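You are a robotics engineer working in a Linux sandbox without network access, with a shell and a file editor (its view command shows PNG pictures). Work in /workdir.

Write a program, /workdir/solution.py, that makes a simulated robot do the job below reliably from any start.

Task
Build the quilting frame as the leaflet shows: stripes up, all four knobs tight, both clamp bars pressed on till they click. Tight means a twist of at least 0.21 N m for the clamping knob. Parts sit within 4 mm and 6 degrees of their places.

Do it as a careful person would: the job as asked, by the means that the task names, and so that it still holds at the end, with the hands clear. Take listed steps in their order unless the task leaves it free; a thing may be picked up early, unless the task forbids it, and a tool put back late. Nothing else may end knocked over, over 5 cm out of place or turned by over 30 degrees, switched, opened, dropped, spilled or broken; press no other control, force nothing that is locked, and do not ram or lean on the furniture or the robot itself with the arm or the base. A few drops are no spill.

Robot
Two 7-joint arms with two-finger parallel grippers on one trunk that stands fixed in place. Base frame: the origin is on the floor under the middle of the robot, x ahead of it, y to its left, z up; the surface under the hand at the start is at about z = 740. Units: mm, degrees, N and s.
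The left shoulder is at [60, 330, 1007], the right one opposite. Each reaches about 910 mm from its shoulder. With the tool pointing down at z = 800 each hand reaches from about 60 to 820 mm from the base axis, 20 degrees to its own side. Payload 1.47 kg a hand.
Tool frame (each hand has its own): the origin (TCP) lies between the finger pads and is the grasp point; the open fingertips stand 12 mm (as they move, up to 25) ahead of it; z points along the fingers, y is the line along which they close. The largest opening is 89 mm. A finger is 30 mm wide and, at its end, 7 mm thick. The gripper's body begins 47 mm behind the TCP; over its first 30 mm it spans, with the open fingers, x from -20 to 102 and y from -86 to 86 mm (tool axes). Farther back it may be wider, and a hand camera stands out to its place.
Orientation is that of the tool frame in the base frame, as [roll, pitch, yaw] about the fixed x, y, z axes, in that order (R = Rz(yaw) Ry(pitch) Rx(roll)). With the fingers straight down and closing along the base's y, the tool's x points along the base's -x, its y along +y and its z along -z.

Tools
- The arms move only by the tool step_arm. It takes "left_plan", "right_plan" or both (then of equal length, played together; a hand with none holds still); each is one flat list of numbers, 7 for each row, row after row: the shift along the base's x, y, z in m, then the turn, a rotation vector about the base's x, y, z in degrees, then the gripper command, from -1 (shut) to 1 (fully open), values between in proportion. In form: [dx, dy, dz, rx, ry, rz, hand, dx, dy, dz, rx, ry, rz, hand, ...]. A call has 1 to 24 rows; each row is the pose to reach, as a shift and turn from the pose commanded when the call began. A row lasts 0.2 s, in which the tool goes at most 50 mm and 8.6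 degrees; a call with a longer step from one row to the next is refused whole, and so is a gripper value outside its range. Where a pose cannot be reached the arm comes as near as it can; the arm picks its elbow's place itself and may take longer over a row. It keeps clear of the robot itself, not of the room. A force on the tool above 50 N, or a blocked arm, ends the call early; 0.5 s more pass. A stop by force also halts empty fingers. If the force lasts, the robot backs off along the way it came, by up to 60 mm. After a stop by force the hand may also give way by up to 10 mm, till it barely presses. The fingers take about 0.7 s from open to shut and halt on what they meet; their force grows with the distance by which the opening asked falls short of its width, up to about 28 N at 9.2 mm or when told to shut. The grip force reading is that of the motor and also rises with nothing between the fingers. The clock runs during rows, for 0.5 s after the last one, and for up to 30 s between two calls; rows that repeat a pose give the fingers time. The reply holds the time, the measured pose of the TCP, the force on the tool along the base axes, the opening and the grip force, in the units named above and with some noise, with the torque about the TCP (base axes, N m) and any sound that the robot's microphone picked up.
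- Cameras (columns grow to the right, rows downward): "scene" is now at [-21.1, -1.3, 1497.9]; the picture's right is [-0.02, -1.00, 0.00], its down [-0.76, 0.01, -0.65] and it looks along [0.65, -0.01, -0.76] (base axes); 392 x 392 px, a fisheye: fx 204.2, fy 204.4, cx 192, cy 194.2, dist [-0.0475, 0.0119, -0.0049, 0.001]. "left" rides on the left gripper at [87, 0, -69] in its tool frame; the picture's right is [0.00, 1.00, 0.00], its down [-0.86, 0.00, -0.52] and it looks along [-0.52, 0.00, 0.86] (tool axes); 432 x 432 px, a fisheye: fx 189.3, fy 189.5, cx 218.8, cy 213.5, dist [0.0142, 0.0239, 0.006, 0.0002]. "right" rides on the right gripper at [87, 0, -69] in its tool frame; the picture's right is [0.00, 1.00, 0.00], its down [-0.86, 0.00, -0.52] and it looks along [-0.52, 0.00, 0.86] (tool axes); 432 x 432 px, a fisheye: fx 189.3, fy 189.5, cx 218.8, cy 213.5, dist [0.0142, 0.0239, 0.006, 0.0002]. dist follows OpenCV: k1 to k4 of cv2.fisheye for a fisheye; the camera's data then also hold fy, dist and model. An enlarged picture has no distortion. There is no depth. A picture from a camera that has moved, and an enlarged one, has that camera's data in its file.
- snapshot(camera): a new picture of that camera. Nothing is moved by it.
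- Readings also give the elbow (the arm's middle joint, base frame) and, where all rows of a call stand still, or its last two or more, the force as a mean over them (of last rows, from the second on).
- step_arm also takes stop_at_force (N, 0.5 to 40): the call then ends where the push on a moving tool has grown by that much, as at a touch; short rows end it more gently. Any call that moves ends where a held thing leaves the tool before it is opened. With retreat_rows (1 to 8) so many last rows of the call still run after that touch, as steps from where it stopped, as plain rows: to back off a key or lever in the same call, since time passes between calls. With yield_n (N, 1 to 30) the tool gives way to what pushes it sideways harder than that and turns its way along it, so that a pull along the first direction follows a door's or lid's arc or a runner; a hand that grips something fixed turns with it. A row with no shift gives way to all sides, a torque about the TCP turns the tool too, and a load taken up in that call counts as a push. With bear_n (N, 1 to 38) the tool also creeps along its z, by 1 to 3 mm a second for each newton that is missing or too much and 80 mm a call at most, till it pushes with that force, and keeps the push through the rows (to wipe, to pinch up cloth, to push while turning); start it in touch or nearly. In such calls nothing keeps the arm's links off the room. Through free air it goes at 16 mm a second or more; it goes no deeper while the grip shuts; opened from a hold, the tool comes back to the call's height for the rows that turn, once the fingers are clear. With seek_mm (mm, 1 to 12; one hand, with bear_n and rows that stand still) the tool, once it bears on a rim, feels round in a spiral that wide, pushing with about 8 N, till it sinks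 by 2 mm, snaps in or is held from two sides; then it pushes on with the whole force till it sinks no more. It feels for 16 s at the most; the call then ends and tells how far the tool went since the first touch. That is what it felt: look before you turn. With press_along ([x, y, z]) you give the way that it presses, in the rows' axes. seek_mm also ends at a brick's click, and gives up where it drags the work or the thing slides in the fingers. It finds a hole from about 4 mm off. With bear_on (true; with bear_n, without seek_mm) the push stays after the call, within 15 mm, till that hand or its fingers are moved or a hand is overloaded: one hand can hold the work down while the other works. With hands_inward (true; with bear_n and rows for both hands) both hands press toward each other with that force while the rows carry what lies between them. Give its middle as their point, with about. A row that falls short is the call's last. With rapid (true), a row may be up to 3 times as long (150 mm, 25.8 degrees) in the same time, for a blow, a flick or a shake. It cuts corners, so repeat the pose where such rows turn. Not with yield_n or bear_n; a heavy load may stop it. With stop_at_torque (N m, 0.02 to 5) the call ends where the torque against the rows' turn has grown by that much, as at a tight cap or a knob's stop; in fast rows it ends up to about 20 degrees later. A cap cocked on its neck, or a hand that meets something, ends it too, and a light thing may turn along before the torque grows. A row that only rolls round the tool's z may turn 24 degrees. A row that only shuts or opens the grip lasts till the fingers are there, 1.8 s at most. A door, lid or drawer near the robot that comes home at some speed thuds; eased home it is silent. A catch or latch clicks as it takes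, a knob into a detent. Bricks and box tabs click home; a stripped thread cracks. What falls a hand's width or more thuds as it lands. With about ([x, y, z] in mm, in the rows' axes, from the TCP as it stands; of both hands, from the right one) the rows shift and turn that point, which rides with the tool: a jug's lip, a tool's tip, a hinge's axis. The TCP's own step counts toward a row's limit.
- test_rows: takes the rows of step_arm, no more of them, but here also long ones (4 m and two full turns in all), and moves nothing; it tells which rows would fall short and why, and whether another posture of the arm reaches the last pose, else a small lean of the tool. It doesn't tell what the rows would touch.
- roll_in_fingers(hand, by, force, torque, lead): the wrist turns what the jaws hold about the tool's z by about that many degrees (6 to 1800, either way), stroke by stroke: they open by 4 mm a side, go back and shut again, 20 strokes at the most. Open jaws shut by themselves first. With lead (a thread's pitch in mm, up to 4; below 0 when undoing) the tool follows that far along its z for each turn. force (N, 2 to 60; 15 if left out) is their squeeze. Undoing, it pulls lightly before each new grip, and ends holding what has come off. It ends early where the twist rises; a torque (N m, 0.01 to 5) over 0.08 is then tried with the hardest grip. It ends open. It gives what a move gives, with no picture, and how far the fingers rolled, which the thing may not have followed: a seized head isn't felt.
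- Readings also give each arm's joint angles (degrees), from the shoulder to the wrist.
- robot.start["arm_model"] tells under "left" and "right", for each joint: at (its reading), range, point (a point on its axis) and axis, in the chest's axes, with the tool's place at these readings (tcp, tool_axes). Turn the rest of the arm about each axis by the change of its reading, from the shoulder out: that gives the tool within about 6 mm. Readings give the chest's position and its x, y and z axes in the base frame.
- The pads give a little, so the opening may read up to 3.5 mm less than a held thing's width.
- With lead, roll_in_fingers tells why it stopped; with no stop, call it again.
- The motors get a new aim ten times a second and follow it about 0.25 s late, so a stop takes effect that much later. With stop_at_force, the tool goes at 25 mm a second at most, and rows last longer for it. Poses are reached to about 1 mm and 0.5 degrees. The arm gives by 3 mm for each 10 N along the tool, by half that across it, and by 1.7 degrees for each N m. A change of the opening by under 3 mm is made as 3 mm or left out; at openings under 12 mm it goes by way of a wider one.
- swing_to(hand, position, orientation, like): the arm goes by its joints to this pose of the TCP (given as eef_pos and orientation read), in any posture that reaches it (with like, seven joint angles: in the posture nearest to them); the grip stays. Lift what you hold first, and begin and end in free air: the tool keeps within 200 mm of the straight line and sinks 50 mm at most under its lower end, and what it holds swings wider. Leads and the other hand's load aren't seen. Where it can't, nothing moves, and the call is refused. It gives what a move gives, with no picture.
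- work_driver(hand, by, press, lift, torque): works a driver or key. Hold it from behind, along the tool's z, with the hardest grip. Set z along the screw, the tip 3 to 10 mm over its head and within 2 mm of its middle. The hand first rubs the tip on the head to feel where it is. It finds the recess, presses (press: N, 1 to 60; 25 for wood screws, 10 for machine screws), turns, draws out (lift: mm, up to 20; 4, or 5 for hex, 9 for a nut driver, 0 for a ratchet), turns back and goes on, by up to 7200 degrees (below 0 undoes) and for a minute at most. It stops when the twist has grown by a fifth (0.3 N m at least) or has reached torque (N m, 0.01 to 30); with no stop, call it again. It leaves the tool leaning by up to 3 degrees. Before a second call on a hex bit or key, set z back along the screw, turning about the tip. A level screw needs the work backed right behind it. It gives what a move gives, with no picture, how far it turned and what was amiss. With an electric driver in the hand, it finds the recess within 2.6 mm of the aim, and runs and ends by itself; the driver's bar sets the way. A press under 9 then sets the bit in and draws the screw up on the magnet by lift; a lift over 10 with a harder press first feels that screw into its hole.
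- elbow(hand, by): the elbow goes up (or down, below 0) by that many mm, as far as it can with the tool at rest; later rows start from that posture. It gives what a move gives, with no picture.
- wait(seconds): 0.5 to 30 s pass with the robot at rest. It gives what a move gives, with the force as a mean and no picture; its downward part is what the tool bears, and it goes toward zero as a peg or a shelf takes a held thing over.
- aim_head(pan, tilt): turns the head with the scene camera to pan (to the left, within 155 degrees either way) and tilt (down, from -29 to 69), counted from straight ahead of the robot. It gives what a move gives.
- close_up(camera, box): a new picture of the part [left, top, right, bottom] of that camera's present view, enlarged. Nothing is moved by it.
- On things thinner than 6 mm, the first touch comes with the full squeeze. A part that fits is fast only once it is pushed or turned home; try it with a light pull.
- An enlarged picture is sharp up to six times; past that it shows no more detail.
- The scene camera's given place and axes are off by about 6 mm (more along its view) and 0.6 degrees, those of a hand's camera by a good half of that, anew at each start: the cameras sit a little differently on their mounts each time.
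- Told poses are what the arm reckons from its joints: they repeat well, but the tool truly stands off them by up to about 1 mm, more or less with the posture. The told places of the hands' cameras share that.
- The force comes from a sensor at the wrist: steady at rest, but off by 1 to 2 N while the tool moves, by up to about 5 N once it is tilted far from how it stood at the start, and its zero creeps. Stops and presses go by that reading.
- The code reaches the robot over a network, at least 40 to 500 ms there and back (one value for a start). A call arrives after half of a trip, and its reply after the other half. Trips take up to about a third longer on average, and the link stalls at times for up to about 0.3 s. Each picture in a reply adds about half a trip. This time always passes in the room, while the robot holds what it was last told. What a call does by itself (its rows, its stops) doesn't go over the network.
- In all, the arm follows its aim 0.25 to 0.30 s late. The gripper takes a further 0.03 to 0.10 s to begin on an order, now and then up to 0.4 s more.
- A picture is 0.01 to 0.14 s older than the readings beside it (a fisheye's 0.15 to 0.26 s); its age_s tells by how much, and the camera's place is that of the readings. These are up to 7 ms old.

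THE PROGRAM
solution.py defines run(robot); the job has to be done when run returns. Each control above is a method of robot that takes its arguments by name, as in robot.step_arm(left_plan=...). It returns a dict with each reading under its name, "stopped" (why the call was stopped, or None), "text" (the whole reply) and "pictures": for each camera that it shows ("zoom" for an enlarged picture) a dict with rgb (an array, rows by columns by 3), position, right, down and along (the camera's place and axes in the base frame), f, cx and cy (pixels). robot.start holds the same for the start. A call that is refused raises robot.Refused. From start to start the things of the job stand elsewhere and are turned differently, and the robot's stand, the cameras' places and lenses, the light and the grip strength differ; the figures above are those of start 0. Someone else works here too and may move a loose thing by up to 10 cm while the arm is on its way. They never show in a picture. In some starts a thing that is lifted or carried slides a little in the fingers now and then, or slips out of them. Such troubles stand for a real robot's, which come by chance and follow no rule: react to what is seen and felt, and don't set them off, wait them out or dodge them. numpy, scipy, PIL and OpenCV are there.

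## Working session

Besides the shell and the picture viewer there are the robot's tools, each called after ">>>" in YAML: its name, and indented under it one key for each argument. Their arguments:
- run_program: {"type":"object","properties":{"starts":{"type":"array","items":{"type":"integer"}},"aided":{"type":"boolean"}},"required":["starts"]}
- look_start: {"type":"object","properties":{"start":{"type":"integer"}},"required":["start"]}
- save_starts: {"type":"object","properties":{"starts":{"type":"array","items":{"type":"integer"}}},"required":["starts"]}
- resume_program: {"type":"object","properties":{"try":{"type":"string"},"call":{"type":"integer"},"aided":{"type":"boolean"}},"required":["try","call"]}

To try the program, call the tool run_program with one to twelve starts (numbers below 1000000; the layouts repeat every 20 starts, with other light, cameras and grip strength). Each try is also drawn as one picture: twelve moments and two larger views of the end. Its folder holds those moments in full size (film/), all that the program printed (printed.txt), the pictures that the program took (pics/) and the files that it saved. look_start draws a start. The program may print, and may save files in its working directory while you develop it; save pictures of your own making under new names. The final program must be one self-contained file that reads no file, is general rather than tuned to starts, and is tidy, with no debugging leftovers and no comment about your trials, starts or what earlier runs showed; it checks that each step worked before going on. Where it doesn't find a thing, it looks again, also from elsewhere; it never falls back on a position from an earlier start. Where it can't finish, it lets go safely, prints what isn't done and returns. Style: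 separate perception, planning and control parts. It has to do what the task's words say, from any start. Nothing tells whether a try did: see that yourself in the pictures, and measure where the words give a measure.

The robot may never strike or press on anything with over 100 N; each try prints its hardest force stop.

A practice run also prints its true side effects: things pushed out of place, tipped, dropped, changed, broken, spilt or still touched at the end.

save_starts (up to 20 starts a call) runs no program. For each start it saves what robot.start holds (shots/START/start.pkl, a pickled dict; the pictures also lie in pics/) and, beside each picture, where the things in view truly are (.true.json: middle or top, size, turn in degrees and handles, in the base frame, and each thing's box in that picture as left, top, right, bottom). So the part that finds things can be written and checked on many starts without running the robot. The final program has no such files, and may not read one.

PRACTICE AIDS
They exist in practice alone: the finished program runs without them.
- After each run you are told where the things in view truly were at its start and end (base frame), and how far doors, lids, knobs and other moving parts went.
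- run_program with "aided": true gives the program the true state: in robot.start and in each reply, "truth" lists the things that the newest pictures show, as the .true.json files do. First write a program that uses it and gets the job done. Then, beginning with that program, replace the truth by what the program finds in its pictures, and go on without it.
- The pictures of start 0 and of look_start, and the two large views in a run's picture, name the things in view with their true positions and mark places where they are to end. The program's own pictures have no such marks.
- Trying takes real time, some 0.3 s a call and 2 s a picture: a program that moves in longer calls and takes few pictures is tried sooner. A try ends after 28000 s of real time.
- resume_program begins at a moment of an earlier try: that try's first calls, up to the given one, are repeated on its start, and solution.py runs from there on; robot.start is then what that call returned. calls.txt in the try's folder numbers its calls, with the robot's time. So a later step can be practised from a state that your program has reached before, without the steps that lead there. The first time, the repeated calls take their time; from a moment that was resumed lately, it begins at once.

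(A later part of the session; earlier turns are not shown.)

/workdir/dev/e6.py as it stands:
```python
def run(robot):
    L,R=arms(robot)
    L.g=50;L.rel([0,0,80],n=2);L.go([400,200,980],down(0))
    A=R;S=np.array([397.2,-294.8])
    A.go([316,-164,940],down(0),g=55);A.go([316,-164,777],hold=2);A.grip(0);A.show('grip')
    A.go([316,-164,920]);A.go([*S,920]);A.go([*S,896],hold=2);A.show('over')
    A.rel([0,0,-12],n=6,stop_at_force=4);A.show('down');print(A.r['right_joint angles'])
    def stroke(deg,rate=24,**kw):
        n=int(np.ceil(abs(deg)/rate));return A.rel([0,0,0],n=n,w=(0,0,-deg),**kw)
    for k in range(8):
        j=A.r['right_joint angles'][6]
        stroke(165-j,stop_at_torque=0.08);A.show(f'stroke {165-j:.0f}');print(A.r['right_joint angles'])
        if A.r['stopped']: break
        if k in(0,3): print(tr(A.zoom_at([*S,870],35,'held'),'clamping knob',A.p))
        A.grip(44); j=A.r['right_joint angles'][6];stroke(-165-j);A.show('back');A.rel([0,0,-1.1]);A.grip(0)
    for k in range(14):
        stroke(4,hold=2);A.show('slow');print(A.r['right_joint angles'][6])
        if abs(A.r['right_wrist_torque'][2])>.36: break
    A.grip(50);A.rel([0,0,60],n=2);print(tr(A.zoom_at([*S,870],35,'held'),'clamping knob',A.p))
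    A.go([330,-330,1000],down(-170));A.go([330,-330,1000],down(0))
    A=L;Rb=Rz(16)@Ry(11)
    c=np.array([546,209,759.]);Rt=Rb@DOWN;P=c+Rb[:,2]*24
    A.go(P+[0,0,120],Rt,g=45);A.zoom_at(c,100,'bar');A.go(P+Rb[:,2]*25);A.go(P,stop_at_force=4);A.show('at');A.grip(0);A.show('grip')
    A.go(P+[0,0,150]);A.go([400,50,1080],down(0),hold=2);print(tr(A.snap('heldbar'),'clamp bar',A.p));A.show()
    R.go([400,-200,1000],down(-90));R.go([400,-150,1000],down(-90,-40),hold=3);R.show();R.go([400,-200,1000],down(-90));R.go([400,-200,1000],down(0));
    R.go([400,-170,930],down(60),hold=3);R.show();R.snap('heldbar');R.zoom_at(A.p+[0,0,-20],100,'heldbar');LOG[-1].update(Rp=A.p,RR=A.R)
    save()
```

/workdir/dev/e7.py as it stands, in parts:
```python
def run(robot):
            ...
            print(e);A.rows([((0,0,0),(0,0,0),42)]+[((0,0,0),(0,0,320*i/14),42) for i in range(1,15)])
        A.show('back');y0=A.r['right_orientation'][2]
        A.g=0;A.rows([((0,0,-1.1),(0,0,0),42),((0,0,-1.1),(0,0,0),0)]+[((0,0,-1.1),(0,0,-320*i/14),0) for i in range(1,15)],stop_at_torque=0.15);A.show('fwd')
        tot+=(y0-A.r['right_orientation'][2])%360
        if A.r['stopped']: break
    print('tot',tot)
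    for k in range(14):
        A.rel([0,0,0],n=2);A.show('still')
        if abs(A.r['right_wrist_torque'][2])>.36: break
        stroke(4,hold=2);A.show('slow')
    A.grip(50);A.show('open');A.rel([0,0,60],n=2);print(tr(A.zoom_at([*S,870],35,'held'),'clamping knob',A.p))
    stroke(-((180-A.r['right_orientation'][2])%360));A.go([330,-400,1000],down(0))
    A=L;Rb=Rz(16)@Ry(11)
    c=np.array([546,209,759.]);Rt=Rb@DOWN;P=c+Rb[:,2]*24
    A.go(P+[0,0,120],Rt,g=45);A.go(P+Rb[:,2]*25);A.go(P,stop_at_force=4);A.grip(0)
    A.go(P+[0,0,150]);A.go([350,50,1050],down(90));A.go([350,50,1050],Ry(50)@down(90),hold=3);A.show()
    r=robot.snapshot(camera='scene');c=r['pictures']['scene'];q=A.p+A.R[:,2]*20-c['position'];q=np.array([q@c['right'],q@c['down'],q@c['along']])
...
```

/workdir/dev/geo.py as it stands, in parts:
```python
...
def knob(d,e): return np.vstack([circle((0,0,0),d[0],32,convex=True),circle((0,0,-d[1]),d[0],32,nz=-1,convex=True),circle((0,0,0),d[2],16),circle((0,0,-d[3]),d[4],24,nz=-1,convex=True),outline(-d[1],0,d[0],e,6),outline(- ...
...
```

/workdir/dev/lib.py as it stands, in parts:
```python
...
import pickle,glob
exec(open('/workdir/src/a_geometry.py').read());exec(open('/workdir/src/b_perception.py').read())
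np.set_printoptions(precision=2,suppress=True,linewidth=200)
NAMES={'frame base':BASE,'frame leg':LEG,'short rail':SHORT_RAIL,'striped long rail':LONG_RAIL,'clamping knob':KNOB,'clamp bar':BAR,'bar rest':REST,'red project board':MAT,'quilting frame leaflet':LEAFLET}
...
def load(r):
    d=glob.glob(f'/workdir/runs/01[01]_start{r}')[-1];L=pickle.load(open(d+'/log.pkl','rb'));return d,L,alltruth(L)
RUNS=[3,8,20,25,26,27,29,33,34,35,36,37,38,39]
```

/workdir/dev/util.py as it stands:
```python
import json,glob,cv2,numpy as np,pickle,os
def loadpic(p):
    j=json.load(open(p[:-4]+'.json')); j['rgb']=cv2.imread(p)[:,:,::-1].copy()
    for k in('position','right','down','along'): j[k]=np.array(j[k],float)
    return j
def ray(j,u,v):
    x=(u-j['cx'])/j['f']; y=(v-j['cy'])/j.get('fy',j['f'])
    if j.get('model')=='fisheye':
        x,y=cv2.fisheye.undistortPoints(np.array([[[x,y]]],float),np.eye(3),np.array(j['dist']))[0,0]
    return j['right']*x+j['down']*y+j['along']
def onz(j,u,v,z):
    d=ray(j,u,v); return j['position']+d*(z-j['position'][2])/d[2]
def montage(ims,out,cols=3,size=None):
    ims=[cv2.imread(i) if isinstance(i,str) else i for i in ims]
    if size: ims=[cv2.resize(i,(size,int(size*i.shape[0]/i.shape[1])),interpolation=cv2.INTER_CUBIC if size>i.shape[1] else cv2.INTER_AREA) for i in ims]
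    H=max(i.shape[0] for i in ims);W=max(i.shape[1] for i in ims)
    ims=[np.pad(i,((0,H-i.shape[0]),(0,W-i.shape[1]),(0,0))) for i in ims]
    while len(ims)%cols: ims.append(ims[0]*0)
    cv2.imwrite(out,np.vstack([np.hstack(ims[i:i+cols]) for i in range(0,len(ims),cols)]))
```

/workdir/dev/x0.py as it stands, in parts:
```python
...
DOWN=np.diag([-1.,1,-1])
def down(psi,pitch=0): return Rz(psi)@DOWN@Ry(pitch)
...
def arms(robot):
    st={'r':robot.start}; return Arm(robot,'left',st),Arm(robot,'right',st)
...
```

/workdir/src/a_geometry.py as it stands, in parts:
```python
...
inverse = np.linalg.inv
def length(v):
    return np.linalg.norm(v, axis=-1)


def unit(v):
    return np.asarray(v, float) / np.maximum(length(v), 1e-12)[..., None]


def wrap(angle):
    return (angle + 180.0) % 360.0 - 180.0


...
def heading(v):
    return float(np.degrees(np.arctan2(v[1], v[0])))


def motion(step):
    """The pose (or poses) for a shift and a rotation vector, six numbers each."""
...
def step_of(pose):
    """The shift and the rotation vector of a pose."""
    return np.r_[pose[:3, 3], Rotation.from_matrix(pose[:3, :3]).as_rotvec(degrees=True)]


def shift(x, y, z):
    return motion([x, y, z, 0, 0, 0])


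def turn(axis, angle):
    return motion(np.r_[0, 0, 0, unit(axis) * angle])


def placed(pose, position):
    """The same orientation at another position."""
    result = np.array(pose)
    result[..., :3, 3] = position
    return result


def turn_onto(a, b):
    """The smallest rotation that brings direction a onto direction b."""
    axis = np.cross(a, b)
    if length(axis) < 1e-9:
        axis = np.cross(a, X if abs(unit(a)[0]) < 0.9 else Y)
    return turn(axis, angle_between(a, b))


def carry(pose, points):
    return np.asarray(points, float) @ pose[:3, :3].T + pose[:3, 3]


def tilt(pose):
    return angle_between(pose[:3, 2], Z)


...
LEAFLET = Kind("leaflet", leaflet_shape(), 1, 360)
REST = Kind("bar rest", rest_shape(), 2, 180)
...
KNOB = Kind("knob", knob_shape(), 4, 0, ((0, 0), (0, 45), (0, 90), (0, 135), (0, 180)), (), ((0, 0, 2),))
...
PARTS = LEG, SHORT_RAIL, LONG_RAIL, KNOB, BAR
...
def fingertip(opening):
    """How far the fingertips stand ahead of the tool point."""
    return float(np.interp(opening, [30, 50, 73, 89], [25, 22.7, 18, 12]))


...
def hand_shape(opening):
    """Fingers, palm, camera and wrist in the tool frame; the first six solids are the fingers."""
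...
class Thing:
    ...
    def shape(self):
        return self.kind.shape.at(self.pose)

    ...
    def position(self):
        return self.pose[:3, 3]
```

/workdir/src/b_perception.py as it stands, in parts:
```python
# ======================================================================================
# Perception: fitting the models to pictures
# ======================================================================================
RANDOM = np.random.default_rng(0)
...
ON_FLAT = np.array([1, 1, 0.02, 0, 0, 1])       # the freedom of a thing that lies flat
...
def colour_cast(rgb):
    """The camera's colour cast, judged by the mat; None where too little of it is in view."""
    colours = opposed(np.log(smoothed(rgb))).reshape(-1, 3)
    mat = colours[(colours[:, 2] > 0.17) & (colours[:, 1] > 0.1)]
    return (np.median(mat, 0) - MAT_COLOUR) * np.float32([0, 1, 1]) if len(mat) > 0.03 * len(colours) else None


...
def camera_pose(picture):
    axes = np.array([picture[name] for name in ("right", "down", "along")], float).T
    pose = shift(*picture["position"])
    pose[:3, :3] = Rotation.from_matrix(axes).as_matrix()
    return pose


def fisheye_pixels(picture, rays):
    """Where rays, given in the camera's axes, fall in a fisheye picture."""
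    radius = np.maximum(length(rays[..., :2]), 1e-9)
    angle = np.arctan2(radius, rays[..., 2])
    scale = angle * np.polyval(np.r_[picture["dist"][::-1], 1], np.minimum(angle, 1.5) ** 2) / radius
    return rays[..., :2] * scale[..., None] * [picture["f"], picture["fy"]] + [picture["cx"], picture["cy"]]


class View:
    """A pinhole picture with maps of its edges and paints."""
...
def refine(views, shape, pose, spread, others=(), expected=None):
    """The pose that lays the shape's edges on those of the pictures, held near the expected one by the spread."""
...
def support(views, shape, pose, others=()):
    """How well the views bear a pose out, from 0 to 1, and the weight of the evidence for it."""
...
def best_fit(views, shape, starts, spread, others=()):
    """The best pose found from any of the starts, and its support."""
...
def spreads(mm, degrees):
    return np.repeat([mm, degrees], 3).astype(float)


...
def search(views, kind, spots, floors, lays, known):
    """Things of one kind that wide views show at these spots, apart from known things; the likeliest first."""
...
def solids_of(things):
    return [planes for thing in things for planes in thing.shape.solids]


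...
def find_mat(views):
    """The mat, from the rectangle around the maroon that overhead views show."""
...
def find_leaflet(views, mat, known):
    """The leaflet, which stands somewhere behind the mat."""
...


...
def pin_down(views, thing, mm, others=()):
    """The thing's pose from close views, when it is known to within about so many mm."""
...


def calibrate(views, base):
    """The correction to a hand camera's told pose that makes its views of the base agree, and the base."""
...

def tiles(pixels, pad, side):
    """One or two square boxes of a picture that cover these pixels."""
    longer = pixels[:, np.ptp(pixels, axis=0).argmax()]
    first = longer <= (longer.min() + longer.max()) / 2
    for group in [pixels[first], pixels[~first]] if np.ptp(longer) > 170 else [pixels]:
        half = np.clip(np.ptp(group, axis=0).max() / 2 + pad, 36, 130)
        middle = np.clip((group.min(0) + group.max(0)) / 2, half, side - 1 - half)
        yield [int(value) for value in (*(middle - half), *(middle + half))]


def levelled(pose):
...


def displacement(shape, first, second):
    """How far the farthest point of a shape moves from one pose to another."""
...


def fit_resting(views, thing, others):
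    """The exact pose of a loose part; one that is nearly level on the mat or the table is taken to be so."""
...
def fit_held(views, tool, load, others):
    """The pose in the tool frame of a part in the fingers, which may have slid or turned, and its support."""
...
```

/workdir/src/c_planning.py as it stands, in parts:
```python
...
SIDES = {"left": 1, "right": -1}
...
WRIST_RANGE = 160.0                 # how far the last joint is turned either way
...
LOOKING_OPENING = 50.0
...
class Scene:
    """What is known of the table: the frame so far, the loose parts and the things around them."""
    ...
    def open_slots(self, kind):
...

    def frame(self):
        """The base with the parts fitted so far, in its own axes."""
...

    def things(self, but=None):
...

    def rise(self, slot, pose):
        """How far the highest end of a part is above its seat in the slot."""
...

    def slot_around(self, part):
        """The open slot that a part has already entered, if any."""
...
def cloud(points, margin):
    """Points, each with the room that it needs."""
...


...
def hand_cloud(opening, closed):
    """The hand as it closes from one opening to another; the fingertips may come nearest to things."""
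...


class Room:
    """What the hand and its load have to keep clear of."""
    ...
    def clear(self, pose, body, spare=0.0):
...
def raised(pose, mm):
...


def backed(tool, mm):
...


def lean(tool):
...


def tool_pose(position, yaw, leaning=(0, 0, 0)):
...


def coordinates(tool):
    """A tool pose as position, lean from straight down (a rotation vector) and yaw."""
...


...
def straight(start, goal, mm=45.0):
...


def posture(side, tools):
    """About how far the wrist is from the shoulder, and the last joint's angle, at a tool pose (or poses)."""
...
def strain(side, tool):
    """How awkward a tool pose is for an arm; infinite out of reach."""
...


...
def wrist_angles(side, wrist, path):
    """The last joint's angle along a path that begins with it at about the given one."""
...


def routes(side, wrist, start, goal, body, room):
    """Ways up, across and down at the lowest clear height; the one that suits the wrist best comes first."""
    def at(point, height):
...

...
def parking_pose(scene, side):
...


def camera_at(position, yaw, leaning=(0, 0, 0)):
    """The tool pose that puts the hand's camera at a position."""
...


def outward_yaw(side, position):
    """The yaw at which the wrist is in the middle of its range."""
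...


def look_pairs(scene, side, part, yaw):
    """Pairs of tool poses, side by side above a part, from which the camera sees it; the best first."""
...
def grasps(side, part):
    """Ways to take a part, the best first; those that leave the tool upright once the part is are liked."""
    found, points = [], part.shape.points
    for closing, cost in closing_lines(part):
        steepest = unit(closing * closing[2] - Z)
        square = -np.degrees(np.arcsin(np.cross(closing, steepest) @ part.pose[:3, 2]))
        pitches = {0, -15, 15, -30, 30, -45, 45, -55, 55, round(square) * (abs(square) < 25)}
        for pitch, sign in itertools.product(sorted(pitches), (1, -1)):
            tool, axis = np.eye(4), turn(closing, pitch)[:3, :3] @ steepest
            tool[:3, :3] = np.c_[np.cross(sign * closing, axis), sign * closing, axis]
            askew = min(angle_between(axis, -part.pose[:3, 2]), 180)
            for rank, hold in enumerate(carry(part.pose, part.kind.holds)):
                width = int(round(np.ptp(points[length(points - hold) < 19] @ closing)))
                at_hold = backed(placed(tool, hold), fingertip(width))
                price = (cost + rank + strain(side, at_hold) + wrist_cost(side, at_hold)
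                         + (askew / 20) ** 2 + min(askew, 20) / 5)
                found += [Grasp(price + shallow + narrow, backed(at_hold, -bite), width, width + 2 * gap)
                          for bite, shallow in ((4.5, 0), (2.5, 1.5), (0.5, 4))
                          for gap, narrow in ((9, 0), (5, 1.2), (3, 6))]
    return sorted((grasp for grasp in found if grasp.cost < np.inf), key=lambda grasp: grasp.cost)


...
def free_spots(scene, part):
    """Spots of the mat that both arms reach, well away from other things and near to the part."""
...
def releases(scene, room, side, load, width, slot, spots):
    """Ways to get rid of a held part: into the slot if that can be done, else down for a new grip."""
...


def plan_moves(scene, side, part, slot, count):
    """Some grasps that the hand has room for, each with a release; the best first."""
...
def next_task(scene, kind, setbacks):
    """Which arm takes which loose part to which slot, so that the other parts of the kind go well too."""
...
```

```bash
cd /workdir; python3 - <<'E'
p='/workdir/src/b_perception.py';s=open(p).read()
s=s.replace('''def tiles(pixels, pad, side):
    """One or two square boxes of a picture that cover these pixels."""''','''def tiles(pixels, pad, side, widest):
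    """One or two square boxes of a picture that cover these pixels."""''').replace("np.ptp(longer) > 170","np.ptp(longer) > widest")
s+='''

def fit_frame(views, shape, pose, mm, others):
    """The pose of something that stands level at a known height, and its support."""
    found, score = best_fit(views, shape, [pose] * 2, spreads(mm, mm / 3) * ON_FLAT, others)
    return placed(levelled(found), [*found[:2, 3], pose[2, 3]]), score
'''
open(p,'w').write(s)
E
cat > src/d_control.py <<'E'

# ======================================================================================
# Control: the arms and the job
# ======================================================================================

ROWS_PER_CALL = 24
THREAD_PITCH = 1.25
TIGHT = 0.33                        # N m; the task asks for 0.21, and the reading is noisy
SETBACKS_PER_STEP = 12
SURE = 0.7                          # the support from which a fit is believed
AIMS = (0, 0), (0, 0), (1.2, 0), (-1.2, 0), (0, 1), (0, -1), (2.4, 0), (-2.4, 0)    # offsets along the tool's x and y


class Setback(Exception):
    """A step did not go as planned; it can be tried again after a new look."""


class Unreachable(Setback):
    """The arm has no way to a pose, and has not moved."""


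class Arm:
    """One arm with its gripper and its camera."""

    def __init__(self, robot, side, readings):
        self.robot, self.side, self.readings = robot, side, readings
        self.lens = robot.start["pictures"][side]
        self.mount, self.correction = inverse(self.pose) @ camera_pose(self.lens), np.eye(4)
        self.cast = colour_cast(self.lens["rgb"])
        self.asked = self.opening       # the opening that the gripper is told
        self.load = None                # the part in the fingers, its pose in the tool frame
        self.clicked = False

    def reading(self, name):
        return np.array(self.readings[f"{self.side}_{name}"], float)

    @property
    def pose(self):
        pose = shift(*self.reading("eef_pos"))
        pose[:3, :3] = Rotation.from_euler("xyz", self.reading("orientation"), degrees=True).as_matrix()
        return pose

    @property
    def opening(self):
        return float(self.reading("opening"))

    @property
    def wrist(self):
        return self.reading("joint angles")[-1]

    @property
    def twist(self):
        """The torque that resists a clockwise turn of the tool."""
        return -self.reading("wrist_torque") @ self.pose[:3, 2]

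    @property
    def holds_something(self):
        return self.asked == 0 and self.opening > 6

    @property
    def body(self):
        opening = round(max(self.asked, self.opening))
        return np.concatenate([hand_cloud(opening, opening), cloud((self.load.shape if self.load else NOTHING).points, 3)])

    def rows(self, origin, path):
        rows = [np.r_[(pose - origin)[:3, 3] / 1000, step_of(pose @ inverse(origin))[3:],
                      min(2 * self.asked / WIDE_OPEN - 1, 1)] for pose in path]
        return {f"{self.side}_plan": np.ravel(rows).tolist()}

    def reaches(self, path):
        some = [path[index] for index in np.linspace(0, len(path) - 1, min(len(path), ROWS_PER_CALL)).astype(int)]
        try:
            return not some or "every row is in reach" in self.robot.test_rows(**self.rows(self.pose, some))["text"]
        except self.robot.Refused:
            return False

    def follow(self, path, **options):
        """Moves along tool poses, one for each row; tells whether a stop that was asked for ended it."""
        path = [self.pose] + list(path)
        for first in range(0, len(path) - 1, ROWS_PER_CALL):
            reply = self.robot.step_arm(**self.rows(path[first], path[first + 1:][:ROWS_PER_CALL]), **options)
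            self.readings.update(reply)
            self.clicked |= any(sound in reply["text"] for sound in ("snap", "click"))
            if self.load and not self.holds_something:
                raise Setback(f"the {self.load.kind.name} has left the fingers")
            if reply["stopped"] and not options:
                raise Setback(reply["stopped"])
            if reply["stopped"]:
                return True
        return False

    def move(self, goal, mm=25.0):
        self.follow(straight(self.pose, goal, mm))

    def settle(self, goal):
        """Takes out the last tenths of a millimetre."""
        for _ in range(3):
            error = step_of(inverse(self.pose) @ goal)
            if length(error[:3]) < 0.25 and length(error[3:]) < 0.15:
                break
            self.move(goal)

    def feel(self, goal, force):
        """Goes straight to the goal, slowly at the end; tells whether a touch stopped it."""
        start = self.pose
        way = (start - goal)[:3, 3]
        near = shift(*way * min(10 / max(length(way), 1e-6), 1)) @ goal
        return self.follow(straight(start, near, 5)[:-1] + straight(near, goal, 2), stop_at_force=force)

    def grip(self, opening):
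        self.asked = opening
        self.follow([self.pose])

    def let_go(self, opening):
        """Opens the fingers; gives the part that they held, in the base frame."""
        part, self.load = Thing(self.load.kind, self.pose @ self.load.pose, 1.0), None
        self.grip(opening)
        return part

    def roll(self, angle, step=20.0, about=(0, 0, 0), **options):
        """Turns about the tool's z through a point of the tool; clockwise it follows the thread down."""
        start, count = self.pose @ shift(*about), int(np.ceil(abs(angle) / step))
        path = [start @ motion([0, 0, max(part, 0) * THREAD_PITCH / 360, 0, 0, part]) @ inverse(shift(*about))
                for part in np.linspace(0, angle, count + 1)[1:]]
        return self.follow(path, **options)

    def room_to_roll(self, direction):
        """How far the wrist can turn clockwise (1) or the other way (-1)."""
        return max(WRIST_RANGE + direction * SIDES[self.side] * self.wrist, 0)

    def in_the_way(self, picture, with_load=True):
        """The solids of the hand that hide a part of a picture."""
        solids = hand_shape(round(self.opening)).solids[:8] + (self.load.shape.solids if self.load and with_load else [])
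        return [planes @ self.mount @ inverse(camera_pose(picture)) for planes in solids]

    def snapshot(self):
        picture = self.robot.snapshot(camera=self.side)["pictures"][self.side]
        self.cast = colour_cast(picture["rgb"]) if self.cast is None else self.cast
        return picture

    def overhead(self, picture):
        """A whole picture as a view of the table from straight above."""
        camera = camera_pose(picture) @ self.correction
        return View.overhead(picture, camera, 0 if self.cast is None else self.cast,
                             camera[:3, 3] - 60 * unit(camera[:3, 1] * [1, 1, 0]), self.in_the_way(picture))

    def close_ups(self, points, pad=14, with_load=True, widest=170):
        """Enlarged views of these points."""
        rays = carry(inverse(self.pose @ self.mount @ self.correction), points)
        rays = rays[unit(rays)[:, 2] > 0.57]
        boxes = tiles(fisheye_pixels(self.lens, rays), pad, len(self.lens["rgb"]), widest) if len(rays) else []
        pictures = [self.robot.close_up(camera=self.side, box=box)["pictures"]["zoom"] for box in boxes]
        return [View(picture["rgb"], 0 if self.cast is None else self.cast, camera_pose(picture) @ self.correction,
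                     picture["f"], (picture["cx"], picture["cy"]), length(rays).mean(), self.in_the_way(picture, with_load))
                for picture in pictures]


def table_spots(middle, reach):
    """A grid of places around a point."""
    return np.stack(np.meshgrid(*(np.arange(-half, half, 7.0) for half in reach)), -1).reshape(-1, 2) + middle[:2]


class Job:
    """Builds the frame part by part, with one arm at a time."""

    def __init__(self, robot):
        readings = dict(robot.start)
        self.robot = robot
        self.arms = {side: Arm(robot, side, readings) for side in SIDES}
        self.arm = self.arms["left"]
        self.scene = Scene(Thing(BASE, shift(500, 0, MAT_TOP + 11)))
        self.setbacks = Counter()       # for each part and arm
        self.last_seen = {}             # for each kind, where one went missing

    # ---- the steps of the leaflet ----

    def build(self):
        """Does the steps in their order; tells whether all of them got done."""
        scene = self.scene
        if not self.insist(self.survey, lambda: scene.props):
            return False
        for _ in range(3):
            for kind in PARTS:
                if not self.insist(lambda: self.advance(kind), lambda: not scene.open_slots(kind)):
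                    return False
            if self.insist(self.inspect, lambda: self.inspected) and all(slot.filled for slot in scene.slots):
                return True
        return False

    def insist(self, step, done):
        """Repeats a step till it is done, within a limit on setbacks; tells whether it got done."""
        setbacks = 0
        for _ in range(4 * SETBACKS_PER_STEP):
            if done() or setbacks >= SETBACKS_PER_STEP:
                break
            try:
                step()
            except (Setback, self.robot.Refused) as setback:
                print(f"Setback: {setback}.")
                setbacks += 1
                self.free_the_hand()
        return bool(done())

    def advance(self, kind):
        """Brings one part of a kind into its slot, or into a better position for that."""
        scene = self.scene
        if sum(part.kind is kind for part in scene.loose) < len(scene.open_slots(kind)):
            self.find_missing(kind)
        side, part, slot = next_task(scene, kind, self.setbacks)
        self.setbacks[part, side] += 1
        self.use(side)
        views = self.examine(part)
        if scene.slot_around(part):
            slot = scene.slot_around(part)
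        else:
            self.take(part, slot, views)
            part, slot = self.deliver(slot)
        if slot:
            self.secure(part, slot)
            self.confirm(part, slot)

    def inspect(self):
        self.inspected = True

    inspected = False

    def finish(self):
        """Leaves both hands empty and clear of the work."""
        self.free_the_hand()
        for side in SIDES:
            try:
                self.park(side)
            except (Setback, self.robot.Refused) as setback:
                print(f"The {side} arm is not parked: {setback}.")

    def free_the_hand(self):
        """After a setback: lays down what the hand holds and backs away from the work."""
        arm = self.arm
        try:
            if arm.load and arm.holds_something:
                arm.move(raised(arm.pose, 40))
                self.set_down(self.choose_release(None))
                return
        except (Setback, self.robot.Refused):
            pass
        try:
            if arm.load:
                self.last_seen[arm.load.kind] = arm.pose[:3, 3]
                arm.load = None
            if arm.holds_something:
                arm.feel(raised(arm.pose, MAT_TOP + 25 - arm.pose[2, 3]), 3)
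                arm.grip(arm.opening + 12)
            if arm.pose[2, 3] < 950:
                arm.move(raised(backed(arm.pose, 25), 25))
        except (Setback, self.robot.Refused) as setback:
            print(f"The hand could not back away: {setback}.")

    # ---- moving about ----

    def travel(self, goal, opening=None):
        arm = self.arm
        arm.asked = arm.asked if opening is None else opening
        for path in routes(arm.side, arm.wrist, arm.pose, goal, arm.body, Room(self.scene)):
            if arm.reaches(path):
                arm.follow(path)
                return
        raise Unreachable("a pose is out of reach")

    def try_travel(self, goal, opening=None):
        try:
            self.travel(goal, opening)
        except Unreachable:
            return False
        return True

    def use(self, side):
        """Puts one arm to work and parks the other."""
        for other in SIDES.keys() - {side}:
            self.park(other)
        self.arm = self.arms[side]

    def park(self, side):
        self.arm, goal = self.arms[side], parking_pose(self.scene, side)
        if length((self.arm.pose - goal)[:3, 3]) > 60:
            self.travel(goal, LOOKING_OPENING)

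    def can_do(self, stops, room):
        """Whether the arm reaches these poses in turn, coming to each from above."""
        arm, path = self.arm, [self.arm.pose]
        for stop in stops:
            wrist = wrist_angles(arm.side, arm.wrist, path)[-1]
            way = next(routes(arm.side, wrist, path[-1], backed(stop, 30), arm.body, room), None)
            if way is None:
                return False
            path += way + [stop, stop, backed(stop, 30)]
        return arm.reaches(path)

    # ---- looking ----

    def survey(self):
        """Finds the base, calibrates both cameras on it and then finds everything else."""
        scene, views = self.scene, []
        self.find_base()
        for side in SIDES:
            self.use(side)
            views += self.calibrate_camera()
        scene.mat = find_mat(views) or scene.mat
        spots = table_spots(scene.mat.position + 25 * X, (240, 560))
        for kind in (LONG_RAIL, LEG, SHORT_RAIL, KNOB, BAR):
            lays = kind.lays if kind in (KNOB, BAR) else kind.lays[:1]
            found = search(views, kind, spots, [MAT_TOP - 2], lays, scene.things())
            scene.loose += [part for part in found[:kind.count] if part.score > 0.55]
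        rests = search(views, REST, table_spots(scene.mat.position, (155, 430)), [MAT_TOP], REST.lays, scene.things())
        scene.props = [rest for rest in rests[:REST.count] if rest.score > 0.55]
        scene.props.append(find_leaflet(views, scene.mat, scene.things()))

    def find_base(self):
        """Finds the base in wide views; where they don't show it, the hands move for the next look."""
        scene, views = self.scene, [arm.overhead(arm.snapshot()) for arm in self.arms.values()]
        found = search(views, BASE, table_spots(np.array([500, 0]), (250, 450)), [MAT_TOP], BASE.lays, [])
        if not found or found[0].score < 0.45:
            for side, sign in SIDES.items():
                self.arm = self.arms[side]
                self.travel(tool_pose([RANDOM.uniform(330, 480), sign * RANDOM.uniform(130, 280), 1080], 0))
            raise Setback("the base is not in view")
        scene.base.pose = placed(levelled(found[0].pose), [*found[0].position[:2], MAT_TOP + 11])
        scene.mat.pose = placed(scene.base.pose, [*scene.base.position[:2], MAT_TOP])

    def calibrate_camera(self):
        """Looks at the base from several sides to learn how the camera sits; gives wide views of this side."""
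        arm, base, sign = self.arm, self.scene.base, SIDES[self.arm.side]
        close, wide, arm.correction = [], [], np.eye(4)
        for back, aside, height, yaw, roll in ((150, 130, 1040, 10, 0), (60, 10, 1040, 40, 0), (30, 170, 1010, 40, 30),
                                               (10, 40, 1040, 200, 0), (40, 250, 1040, 80, 0)):
            place = np.r_[base.position[:2] + [-back, sign * aside], height]
            if self.try_travel(camera_at(place, sign * yaw, -sign * roll * X), WIDE_OPEN):
                wide += [arm.snapshot()] if aside > 100 and not roll else []
                close += arm.close_ups(base.shape.points, 10, widest=400) if aside < 200 else []
        result = calibrate(close, base)
        if result is None:
            raise Setback("the views of the base don't agree")
        arm.correction, base.pose = result
        return [arm.overhead(picture) for picture in wide]

    def search_around(self, middle, kind, floors):
        """Candidates for a thing, from a wide view above a place."""
        poses = {side: camera_at([*middle[:2], 1060], outward_yaw(side, middle) + RANDOM.uniform(-130, 130)) for side in SIDES}
        if not self.arm.load:
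            self.use(min(SIDES, key=lambda side: strain(side, poses[side]) - SIDES[side] * middle[1] / 500))
        if not self.try_travel(poses[self.arm.side]):
            return []
        known = self.scene.things() if kind is not BASE else self.scene.props
        view = self.arm.overhead(self.arm.snapshot())
        return [thing for thing in search([view], kind, table_spots(middle, (220, 220)), floors, kind.lays, known)[:3]
                if thing.score > 0.4]

    def find_missing(self, kind):
        """Looks for a part around the place where it was last, and then all over the table."""
        scene = self.scene
        places = [scene.base.position + [x, y, 0] for y in (0, 200, -200, 380, -380) for x in (-130, 30)]
        last = self.last_seen.get(kind, scene.base.position)
        for middle in [last] + sorted(places, key=lambda place: length(place - last)):
            above_frame = length(middle[:2] - scene.base.position[:2]) < 300
            floors = [MAT_TOP - 2] + [MAT_TOP + 22, MAT_TOP + 100][:above_frame * (1 + (kind is not LEG))]
            for part in self.search_around(middle, kind, floors):
                scene.loose.append(part)
                try:
                    self.examine(part)
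                    self.last_seen[kind] = part.position
                    return
                except Setback:
                    scene.loose = [other for other in scene.loose if other is not part]
        raise Setback(f"a {kind.name} is nowhere in view")

    def examine(self, part):
        """Measures a loose part and its neighbours in close views from two places; gives the views."""
        arm, scene = self.arm, self.scene
        options = grasps(arm.side, part)
        yaw = coordinates(options[0].tool)[6] if options else outward_yaw(arm.side, part.position)
        pairs = look_pairs(scene, arm.side, part, yaw)
        for pair in pairs[min(sum(self.setbacks[part, side] for side in SIDES) // 3, len(pairs) // 2):][:4]:
            views = []
            for tool in sorted(pair, key=lambda tool: length((tool - arm.pose)[:3, 3])):
                if self.try_travel(tool, LOOKING_OPENING):
                    views.append(arm.close_ups(part.shape.points, 24))
            if len(views) == 2:
                break
        else:
            raise Unreachable(f"the hand can't get above a {part.kind.name}")
        views, others = views[0] + views[1], solids_of(scene.things(part))
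        found = pin_down(views, part, 8, others)
        if found.score < SURE:
            self.lose(part)
        part.pose = fit_resting(views, found, others)
        return views

    def lose(self, part):
        self.scene.loose.remove(part)
        self.last_seen[part.kind] = part.position
        raise Setback(f"a {part.kind.name} is not where it was")

    def watch_load(self):
        """Measures how the part sits in the fingers."""
        arm = self.arm
        views = arm.close_ups(carry(arm.pose, arm.load.shape.points), with_load=False)
        pose, score = fit_held(views, arm.pose, arm.load, solids_of(self.scene.things()))
        if score < 0.5:
            raise Setback(f"the {arm.load.kind.name} can't be made out in the fingers")
        arm.load.pose = pose

    def locate_frame(self, views, others=()):
        """Follows the frame where close views show it, and looks for it where they don't."""
        scene = self.scene
        pose, score = fit_frame(views, scene.frame(), scene.base.pose, 4, others)
        if score < 0.55:
            for base in self.search_around(scene.base.position, BASE, [MAT_TOP])[:1]:
                yaw = wrap(2 * heading((inverse(scene.base.pose) @ base.pose)[:3, 0])) / 2
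                scene.base.pose = placed(scene.base.pose @ turn(Z, yaw), [*base.position[:2], scene.base.position[2]])
            return False
        scene.base.pose = pose
        return True

    # ---- handling ----

    def take(self, part, slot, views):
        """Picks a part up, in a way that suits its slot."""
        arm, scene = self.arm, self.scene
        room = Room(scene, part)
        plans = itertools.chain(plan_moves(scene, arm.side, part, slot, 3)[:4], plan_moves(scene, arm.side, part, slot, 16))
        grasp = next((grasp for grasp, release in plans if self.can_do([grasp.tool, release.tool], room)), None)
        if grasp is None:
            raise Unreachable(f"the hand has no way to take a {part.kind.name}")
        hold = inverse(grasp.tool) @ part.pose
        points = carry(hold, part.kind.shape.points)
        clearing = fingertip(grasp.width) - points[abs(points[:, 0]) < 30, 2].min() + 12
        self.travel(backed(grasp.tool, clearing), grasp.opening)

        last_views, others = arm.close_ups(part.shape.points), solids_of(scene.things(part))
        check = refine(last_views, part.kind.shape, part.pose, spreads(1, 1), others)
        if support(last_views, part.kind.shape, check, others)[0] < 0.55:
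            raise Setback(f"a {part.kind.name} is not where it was just seen")
        before, part.pose = part.pose, fit_resting(views + last_views, part, others)
        tool = shift(*carry(part.pose @ inverse(before), grasp.tool[:3, 3]) - grasp.tool[:3, 3]) @ grasp.tool
        if arm.feel(tool, 4):
            if length((arm.pose - tool)[:3, 3]) > 3:
                raise Setback(f"the fingers touched something on the way to a {part.kind.name}")
            arm.move(backed(arm.pose, 1.5))
        arm.grip(0)
        if not 0.5 * grasp.width < arm.opening < grasp.width + 5:
            arm.grip(grasp.opening)
            raise Setback(f"the fingers did not close on the {part.kind.name}")
        scene.loose.remove(part)
        arm.load, arm.clicked = Thing(part.kind, squared(inverse(arm.pose) @ part.pose, part.kind)), False
        arm.move(raised(arm.pose, 30), 10)
        self.watch_load()

    def choose_release(self, slot):
        arm, scene = self.arm, self.scene
        room, spots = Room(scene), free_spots(scene, Thing(arm.load.kind, arm.pose @ arm.load.pose))
        options = releases(scene, room, arm.side, arm.load, round(arm.opening), slot, spots)
        for release in itertools.islice(options, 24):
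            if self.can_do([release.tool], room):
                return release
        raise Unreachable(f"there is no place for the {arm.load.kind.name}")

    def deliver(self, slot):
        """Lets the held part go in its slot, else on a free spot; gives the part, and the slot if it is there."""
        for aim in AIMS:
            release = self.choose_release(slot)
            if release.slot is None:
                return self.set_down(release), None
            if self.insert(release, aim):
                return self.put(release), slot
        return self.set_down(self.choose_release(None)), None

    def put(self, release):
        part = self.arm.let_go(release.opening)
        self.scene.loose.append(part)
        return part

    def set_down(self, release):
        arm = self.arm
        self.travel(raised(release.tool, 16))
        self.watch_load()
        arm.feel(raised(release.tool, -2), 2.5)
        part = self.put(release)
        arm.move(backed(arm.pose, 35), 12)
        return part

    def sight_seat(self, slot, tool):
        """The slot's seat, measured from beside the tool pose above it; None where the frame had to be searched for."""
        arm, scene = self.arm, self.scene
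        room, above = Room(scene), raised(tool, slot.entry + 22)
        places = [raised(above @ shift(0, aside, 0), up) for aside in (-50, 50) for up in (0, 40, 80)]
        places = sorted((pose for pose in places if room.clear(pose, arm.body, 8)),
                        key=lambda pose: pose[2, 3] / 10 + posture(arm.side, pose)[0] / 50)
        if not any(self.try_travel(pose) for pose in places):
            raise Unreachable(f"the place of the {slot.kind.name} can't be looked at")
        views = arm.close_ups(carry(scene.seat(slot), slot.kind.shape.points), 30)
        if not self.locate_frame(views):
            return None
        guide, seat = slot.guide.at(inverse(slot.seat)), scene.seat(slot)
        others = [planes @ inverse(scene.base.pose) for planes in scene.frame().solids]
        return refine(views, guide, seat, np.array([0.5, 0.5, 0.3, 0, 0, 0.2]), others)

    def insert(self, release, aim):
        """Lowers the held part into its slot; tells whether it went in."""
        arm, slot, scene = self.arm, release.slot, self.scene
        spin, planned = inverse(scene.seat(slot)) @ release.tool @ arm.load.pose, arm.load.pose
        seat = self.sight_seat(slot, release.tool)
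        self.watch_load()
        if seat is None or displacement(slot.kind.shape, planned, arm.load.pose) > 5:
            return False
        tool = seat @ spin @ inverse(arm.load.pose) @ shift(*aim, 0)
        above = raised(tool, slot.entry + 6)
        self.travel(above)
        arm.settle(above)
        depth_to_enter = max(slot.entry - 5, slot.stop)
        arm.feel(raised(tool, depth_to_enter if depth_to_enter > slot.stop + 3 else slot.stop - 3), 4)
        self.watch_load()
        if scene.rise(slot, arm.pose @ arm.load.pose) > (slot.entry + depth_to_enter) / 2 + 0.4:
            arm.move(raised(arm.pose, 16), 8)
            return False
        if slot.kind is KNOB:
            arm.roll(arm.room_to_roll(1), 8, arm.load.position, stop_at_torque=0.2)
        elif depth_to_enter > slot.stop + 3:
            arm.feel(raised(arm.pose, -1 - scene.rise(slot, arm.pose @ arm.load.pose)), 6)
        return True

    def secure(self, part, slot):
        """Brings a part that has entered its slot home."""
        if part.kind is KNOB:
            self.screw_down(part, slot)
        elif part.kind is BAR:
            self.press_down(part, slot, 36, (0, -50, 50))
        elif self.scene.rise(slot, part.pose) > 3:
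            self.press_down(part, slot, 12, (0,))

    def screw_down(self, knob, slot):
        """Turns a knob on its stud, stroke by stroke, till it is tight."""
        arm, seat = self.arm, self.scene.seat(slot)
        place = np.r_[knob.position[:2], seat[2, 3] + fingertip(30) - 2.5]
        if length(arm.pose[:3, 3] - place) > 20:
            self.travel(tool_pose(place + 40 * Z, outward_yaw(arm.side, place)), 44)
        for _ in range(12):
            arm.move(tool_pose(place, coordinates(arm.pose)[6]), 10)
            arm.roll(-arm.room_to_roll(-1), 23)
            arm.settle(tool_pose(place, coordinates(arm.pose)[6]))
            slack = arm.twist
            arm.grip(0)
            if not 26 < arm.opening < 34:
                arm.grip(44)
                raise Setback("the fingers did not close on the knob")
            firm = 0
            if arm.roll(arm.room_to_roll(1), stop_at_torque=0.15):
                for _ in range(min(20, int(arm.room_to_roll(1) / 4))):
                    arm.roll(4)
                    firm = firm + 1 if arm.twist - slack > TIGHT else 0
                    if firm == 2:
                        break
            arm.grip(44)
            if firm == 2:
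                knob.pose = placed(knob.pose, [*place[:2], seat[2, 3]])
                return
        raise Setback("the knob does not get tight")

    def press_down(self, part, slot, force, offsets):
        """Presses on a part with the closed fingertips, at one place after another till it clicks."""
        arm, seat = self.arm, self.scene.seat(slot)
        top = part.kind.shape.points[:, 2].max() + self.scene.rise(slot, part.pose) + fingertip(0)
        yaw = min((heading(seat[:3, 0]) + half for half in (0, 180)),
                  key=lambda yaw: abs(wrap(yaw - coordinates(arm.pose)[6])))
        for offset in offsets:
            if arm.clicked and part.kind is BAR:
                break
            tool = tool_pose(carry(seat, [offset, 0, top]), yaw)
            arm.move(raised(arm.pose, max(tool[2, 3] + 12 - arm.pose[2, 3], 0)))
            self.travel(raised(tool, 12), 0)
            if not arm.feel(raised(tool, -8), 4):
                raise Setback(f"the fingertips did not meet the {part.kind.name}")
            arm.follow([arm.pose] * 12, bear_n=force)
            arm.move(raised(tool, 12))
        if part.kind is BAR and not arm.clicked:
            raise Setback("the clamp bar does not click")
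        part.pose = raised(part.pose, -self.scene.rise(slot, part.pose))

    def confirm(self, part, slot):
        """Looks whether a part sits in its slot."""
        arm, scene = self.arm, self.scene
        top = part.shape.points[:, 2].max()
        arm.move(raised(arm.pose, max(top + 55 - arm.pose[2, 3], 0)))
        arm.grip(LOOKING_OPENING) if arm.asked == 0 else None
        views = arm.close_ups(part.shape.points, 20)
        if not self.sits(views, slot):
            raise Setback(f"the {part.kind.name} does not sit in its place")
        scene.loose.remove(part)
        slot.filled = True
        print(f"Fitted {part.kind.name} {part.kind.count - len(scene.open_slots(part.kind))} of {part.kind.count}.")

    def sits(self, views, slot):
        scene = self.scene
        self.locate_frame(views, slot.kind.shape.at(scene.seat(slot)).solids)
        seat, others = scene.seat(slot), [planes @ inverse(scene.base.pose) for planes in scene.frame().solids]
        pose, score = best_fit(views, slot.kind.shape, [seat] * 2, np.array([0.6, 0.6, 3, 1, 1, 0.5]), others)
        return score > 0.55 and scene.rise(slot, pose) < 3


def run(robot):
    job = Job(robot)
    try:
        job.build()
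    finally:
        job.finish()
    undone = Counter(slot.kind.name for slot in job.scene.slots if not slot.filled)
    print("Not done: " + ", ".join(f"{count} x {name}" for name, count in undone.items()) if undone
          else "The quilting frame is built.")
E
cat >> src/c_planning.py <<'E'


def squared(hold, kind):
    """A part's pose in the tool frame once the pads have centred it and laid its nearest face flat."""
    if kind.grip_axes:
        axes = hold[:3, list(kind.grip_axes)].T
        axis = axes[abs(axes[:, 1]).argmax()]
        if abs(axis[1]) > 0.93:
            pads = shift(0, 0, 18)
            hold = pads @ turn_onto(axis, Y * np.sign(axis[1])) @ inverse(pads) @ hold
    points = carry(hold, kind.shape.points)
    between = points[(abs(points[:, 0]) < 15) & (points[:, 2] < 25), 1]
    return shift(0, -(between.min() + between.max()) / 2, 0) @ hold if len(between) else hold
E
```

```text
(no output)
```

```bash
cd /workdir; python3 - <<'E'
p='/workdir/src/d_control.py';s=open(p).read()
s=s.replace("plans = itertools.chain(plan_moves(scene, arm.side, part, slot, 3)[:4], plan_moves(scene, arm.side, part, slot, 16))","plans = (plan for count in (4, 16) for plan in plan_moves(scene, arm.side, part, slot, count)[:count])")
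open(p,'w').write(s)
E
sed -i "s#exec(open('/workdir/src/b_perception.py').read())#exec(open('/workdir/src/b_perception.py').read());exec(open('/workdir/src/c_planning.py').read());exec(open('/workdir/src/d_control.py').read())#" dev/lib.py
cat > dev/t_plan.py <<'E'
from lib import *
import multiprocessing as mp
KN={k.name:k for k in NAMES.values()}
def one(r):
    d,L,TR=load(r);known=[Thing(KN[n],p,s) for n,p,s in pickle.load(open(f'/tmp/known{r}.pkl','rb'))]
    b=known[0];b.pose=placed(levelled(b.pose),[*b.position[:2],759])
    sc=Scene(b);sc.mat=known[-1];sc.props=[k for k in known if k.kind in(REST,LEAFLET) and k.score>.48];sc.loose=[k for k in known if k.kind in PARTS]
    for p in sc.loose:
        t=min([t for t in TR if NAMES[t['name']] is p.kind],key=lambda t:length(p.position-t['centre']))
        if t['tilt']==0: p.pose=levelled(p.pose)
        if p.kind is KNOB and t['tilt']:
            p.pose=turn(Z,heading(p.pose[:3,2]))@turn(Y,t['tilt'])
        c=carry(p.pose,p.kind.shape.points);p.pose=shift(*(np.array(t['centre'])-(c.min(0)+c.max(0))/2))@p.pose
    out=f'{r}:';sb=Counter()
    for kind in PARTS:
        for n in range(10):
            if not sc.open_slots(kind): break
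            t0=time.time();side,part,slot=next_task(sc,kind,sb)
            g=grasps(side,part);lp=look_pairs(sc,side,part,coordinates(g[0].tool)[6])
            P=plan_moves(sc,side,part,slot,4) or plan_moves(sc,side,part,slot,16)
            if not P: out+=f' {kind.name[:3]}:NONE';sb[part,side]+=1;continue
            g,rel=P[0]
            out+=f' {kind.name[0]}{side[0]}'+(f'[t{tilt(part.pose):.0f} c{g.cost:.0f} l{lean(g.tool):.0f}>{lean(rel.tool):.0f} o{g.opening-g.width}]' if g.cost>3.5 or not rel.slot else '')+(f'({time.time()-t0:.0f}s)' if time.time()-t0>2 else '')+('' if lp else 'NOLOOK')
            if rel.slot: slot.filled=True;sc.loose.remove(part)
            else:
                part.pose=rel.tool@inverse(g.tool)@part.pose;tl=tilt(part.pose);out+=f'down{tl:.0f}z{part.position[2]:.0f}'
                if tl<50: part.pose=levelled(part.pose)
                else: part.pose=placed(turn(np.cross(Z,part.pose[:3,2]),90-tl)@part.pose,part.position)
    return out
if __name__=='__main__':
    R=[int(a) for a in sys.argv[1:]] or RUNS
    with mp.Pool(2) as p:
        for l in p.imap(one,R): print(l,flush=True)
E
cd dev; export OMP_NUM_THREADS=1 OPENBLAS_NUM_THREADS=1; time python3 t_plan.py
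```

```text
3: ll ll lr lr sl sr lr ll kl kr kl kr cr[t80 c24 l15>61 o10]down20z871 cl cl[t18 c7 l18>4 o10]
8: lr ll lr ll sr sl ll lr kl[t0 c5 l15>15 o18]down0z758 kl kr kr[t0 c5 l15>15 o18]down0z758 kr kl[t0 c5 l15>15 o18]down0z758 kl cl[t22 c14 l15>21 o18] cr<string>:264: RuntimeWarning: invalid value encountered in arcsin
multiprocessing.pool.RemoteTraceback: 
"""
Traceback (most recent call last):
  File "/workdir/dev/t_plan.py", line 19, in one
    g=grasps(side,part);lp=look_pairs(sc,side,part,coordinates(g[0].tool)[6])
  File "<string>", line 265, in grasps
ValueError: cannot convert float NaN to integer
"""

The above exception was the direct cause of the following exception:

Traceback (most recent call last):
  File "/workdir/dev/t_plan.py", line 33, in <module>
    for l in p.imap(one,R): print(l,flush=True)
             ~~~~~~^^^^^^^
ValueError: cannot convert float NaN to integer

real	0m4.874s
user	0m8.979s
sys	0m0.146s
```

```bash
cd /workdir; sed -i 's/square = -np.degrees(np.arcsin(np.cross(closing, steepest) @ part.pose\[:3, 2\]))/square = angle_between(np.cross(closing, steepest), part.pose[:3, 2]) - 90/; s/askew = min(angle_between(axis, -part.pose\[:3, 2\]), 180)/askew = angle_between(axis, -part.pose[:3, 2])/' src/c_planning.py; cd dev; export OMP_NUM_THREADS=1 OPENBLAS_NUM_THREADS=1; time python3 t_plan.py
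```

```text
3: ll ll lr lr sl sr lr ll kl kr kl kr cr[t80 c24 l15>61 o10]down20z871 cl cl[t18 c7 l18>4 o10]
8: lr ll lr ll sr sl ll lr kl[t0 c5 l15>15 o18]down0z758 kl kr kr[t0 c5 l15>15 o18]down0z758 kr kl[t0 c5 l15>15 o18]down0z758 kl cl[t22 c14 l15>21 o18] cr
20: lr lr lr lr sr sl lr lr kl[t90 c17 l55>35 o18]down0z758 kr kr kr kr cr[t41 c18 l0>31 o18]down10z766 cl[t27 c9 l25>9 o10] cr
25: lr ll lr ll sr sl lr ll kr[t48 c9 l30>18 o18]down0z758 kr kl kr kl[t0 c5 l15>15 o18]down0z758 kl cr[t32 c18 l7>31 o18]down0z764 cr cl
26: ll lr ll lr sr sl lr[t23 c9 l23>1 o10] lr kl kr kl[t0 c5 l15>15 o18]down0z758 kl kr[t0 c4 l15>15 o18]down0z758 kr cl cr[t20 c6 l19>7 o10]
27: lr lr ll ll sr sl ll lr kr kl kr[t0 c5 l15>15 o18]down0z758 kl kr cl[t32 c7 l32>0 o10] cr[t40 c16 l0>40 o18]down0z873 cr
29: lr lr ll ll sr sl lr ll kr kl kr[t0 c4 l15>15 o18]down0z758 kr kl cr[t54 c20 l0>34 o10]down20z766 cr cl
33: lr lr lr lr sl sr lr lr kr[t48 c7 l30>18 o18]down0z758 kl[t48 c7 l30>18 o18]down0z758 kr kr[t0 c8 l15>15 o18]down0z758 kr kl kr cr cl
34: lr lr ll ll sr sl lr ll kl kl kr kr cr[t18 c5 l18>0 o10] cl[t24 c5 l24>0 o10]
35: lr lr ll ll sr sl ll lr kr[t0 c5 l15>15 o18]down0z758 kr kl kr kl cl[t42 c20 l15>36 o18]down10z768 cl cr[t22 c7 l22>0 o10]
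36: lr lr lr lr sr sr lr lr kr kr[t0 c4 l15>15 o18]down0z758 kr kr kr[t0 c4 l15>15 o18]down0z758 kr cl[t87 c31 l15>57 o10]down30z768 cr cr
37: lr lr ll ll sr sl ll lon:NONE lon:NONE lon:NONE lon:NONE lon:NONE lon:NONE lon:NONE lon:NONE lon:NONE kr kr[t0 c4 l15>15 o18]down0z758 kr kr kl cr cl
38: ll lr ll lr sl sr ll lr kl[t0 c6 l15>15 o18]down0z758 kl kr kr[t0 c4 l15>15 o18]down0z758 kr kl cr cl
39: lr lr ll ll sr sl lr ll kr[t37 c6 l30>7 o18] kl kr kr[t0 c5 l15>15 o18]down0z758 kr cr cl
real	0m23.893s
user	0m44.990s
sys	0m0.166s
```

```bash
cd /workdir; python3 - <<'E'
p='/workdir/src/d_control.py';s=open(p).read()
s=s.replace('''    def roll(self, angle, step=20.0, about=(0, 0, 0), **options):
        """Turns about the tool's z through a point of the tool; clockwise it follows the thread down."""
        start, count = self.pose @ shift(*about), int(np.ceil(abs(angle) / step))
        path = [start @ motion([0, 0, max(part, 0) * THREAD_PITCH / 360, 0, 0, part]) @ inverse(shift(*about))''','''    def roll(self, angle, step=20.0, about=np.eye(4), **options):
        """Turns about the z axis of a pose in the tool frame; clockwise it follows the thread down."""
        start, count = self.pose @ about, int(np.ceil(abs(angle) / step))
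        path = [start @ motion([0, 0, max(part, 0) * THREAD_PITCH / 360, 0, 0, part]) @ inverse(about)''')
s=s.replace("8, arm.load.position, stop_at_torque=0.2)","8, arm.load.pose @ DOWN, stop_at_torque=0.2)")
open(p,'w').write(s)
E
cd dev; python3 - <<'E'
from t_plan import *
r=37
d,L,TR=load(r)
for n,p,s in pickle.load(open(f'/tmp/known{r}.pkl','rb')):
    if n in('long rail','clamp bar','bar rest'): print(n,p[:3,3],tilt(p),heading(p[:3,0]),s)
print([(t['name'],t['centre'],t['tilt'],t['yaw']) for t in TR if t['name'] in('striped long rail','clamp bar','bar rest')])
E
```

```text
long rail [521.72 231.72 754.22] 8.213884374707511 178.8825908109726 0.9785524269276243
long rail [ 601.74 -511.34  745.76] 2.4245639621591035 2.390783087695816 0.871827838169581
clamp bar [ 544.62 -396.58  762.33] 4.0337951368809914 11.288952391527298 0.9880421831138245
clamp bar [476.38 349.18 758.98] 10.424817123211131 126.12264993419886 0.9398708674383718
bar rest [542.86 296.55 745.99] 0.0017925816919842912 -1.138898950363621 0.8280761694782102
bar rest [ 532.74 -455.86  746.22] 0.0012557176127401645 -0.4722955248695049 0.7581154784800795
[('striped long rail', [521.0, 231.0, 754.0], 0, -1.0), ('striped long rail', [603.0, -511.0, 746.0], 0, 2.0), ('clamp bar', [475.0, 348.0, 756.0], 7, 127.0), ('clamp bar', [547.0, -396.0, 758.0], 0, 10.0), ('bar rest', [542.0, 296.0, 755.0], 0, -91.0), ('bar rest', [534.0, -454.0, 755.0], 0, -91.0)]
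```

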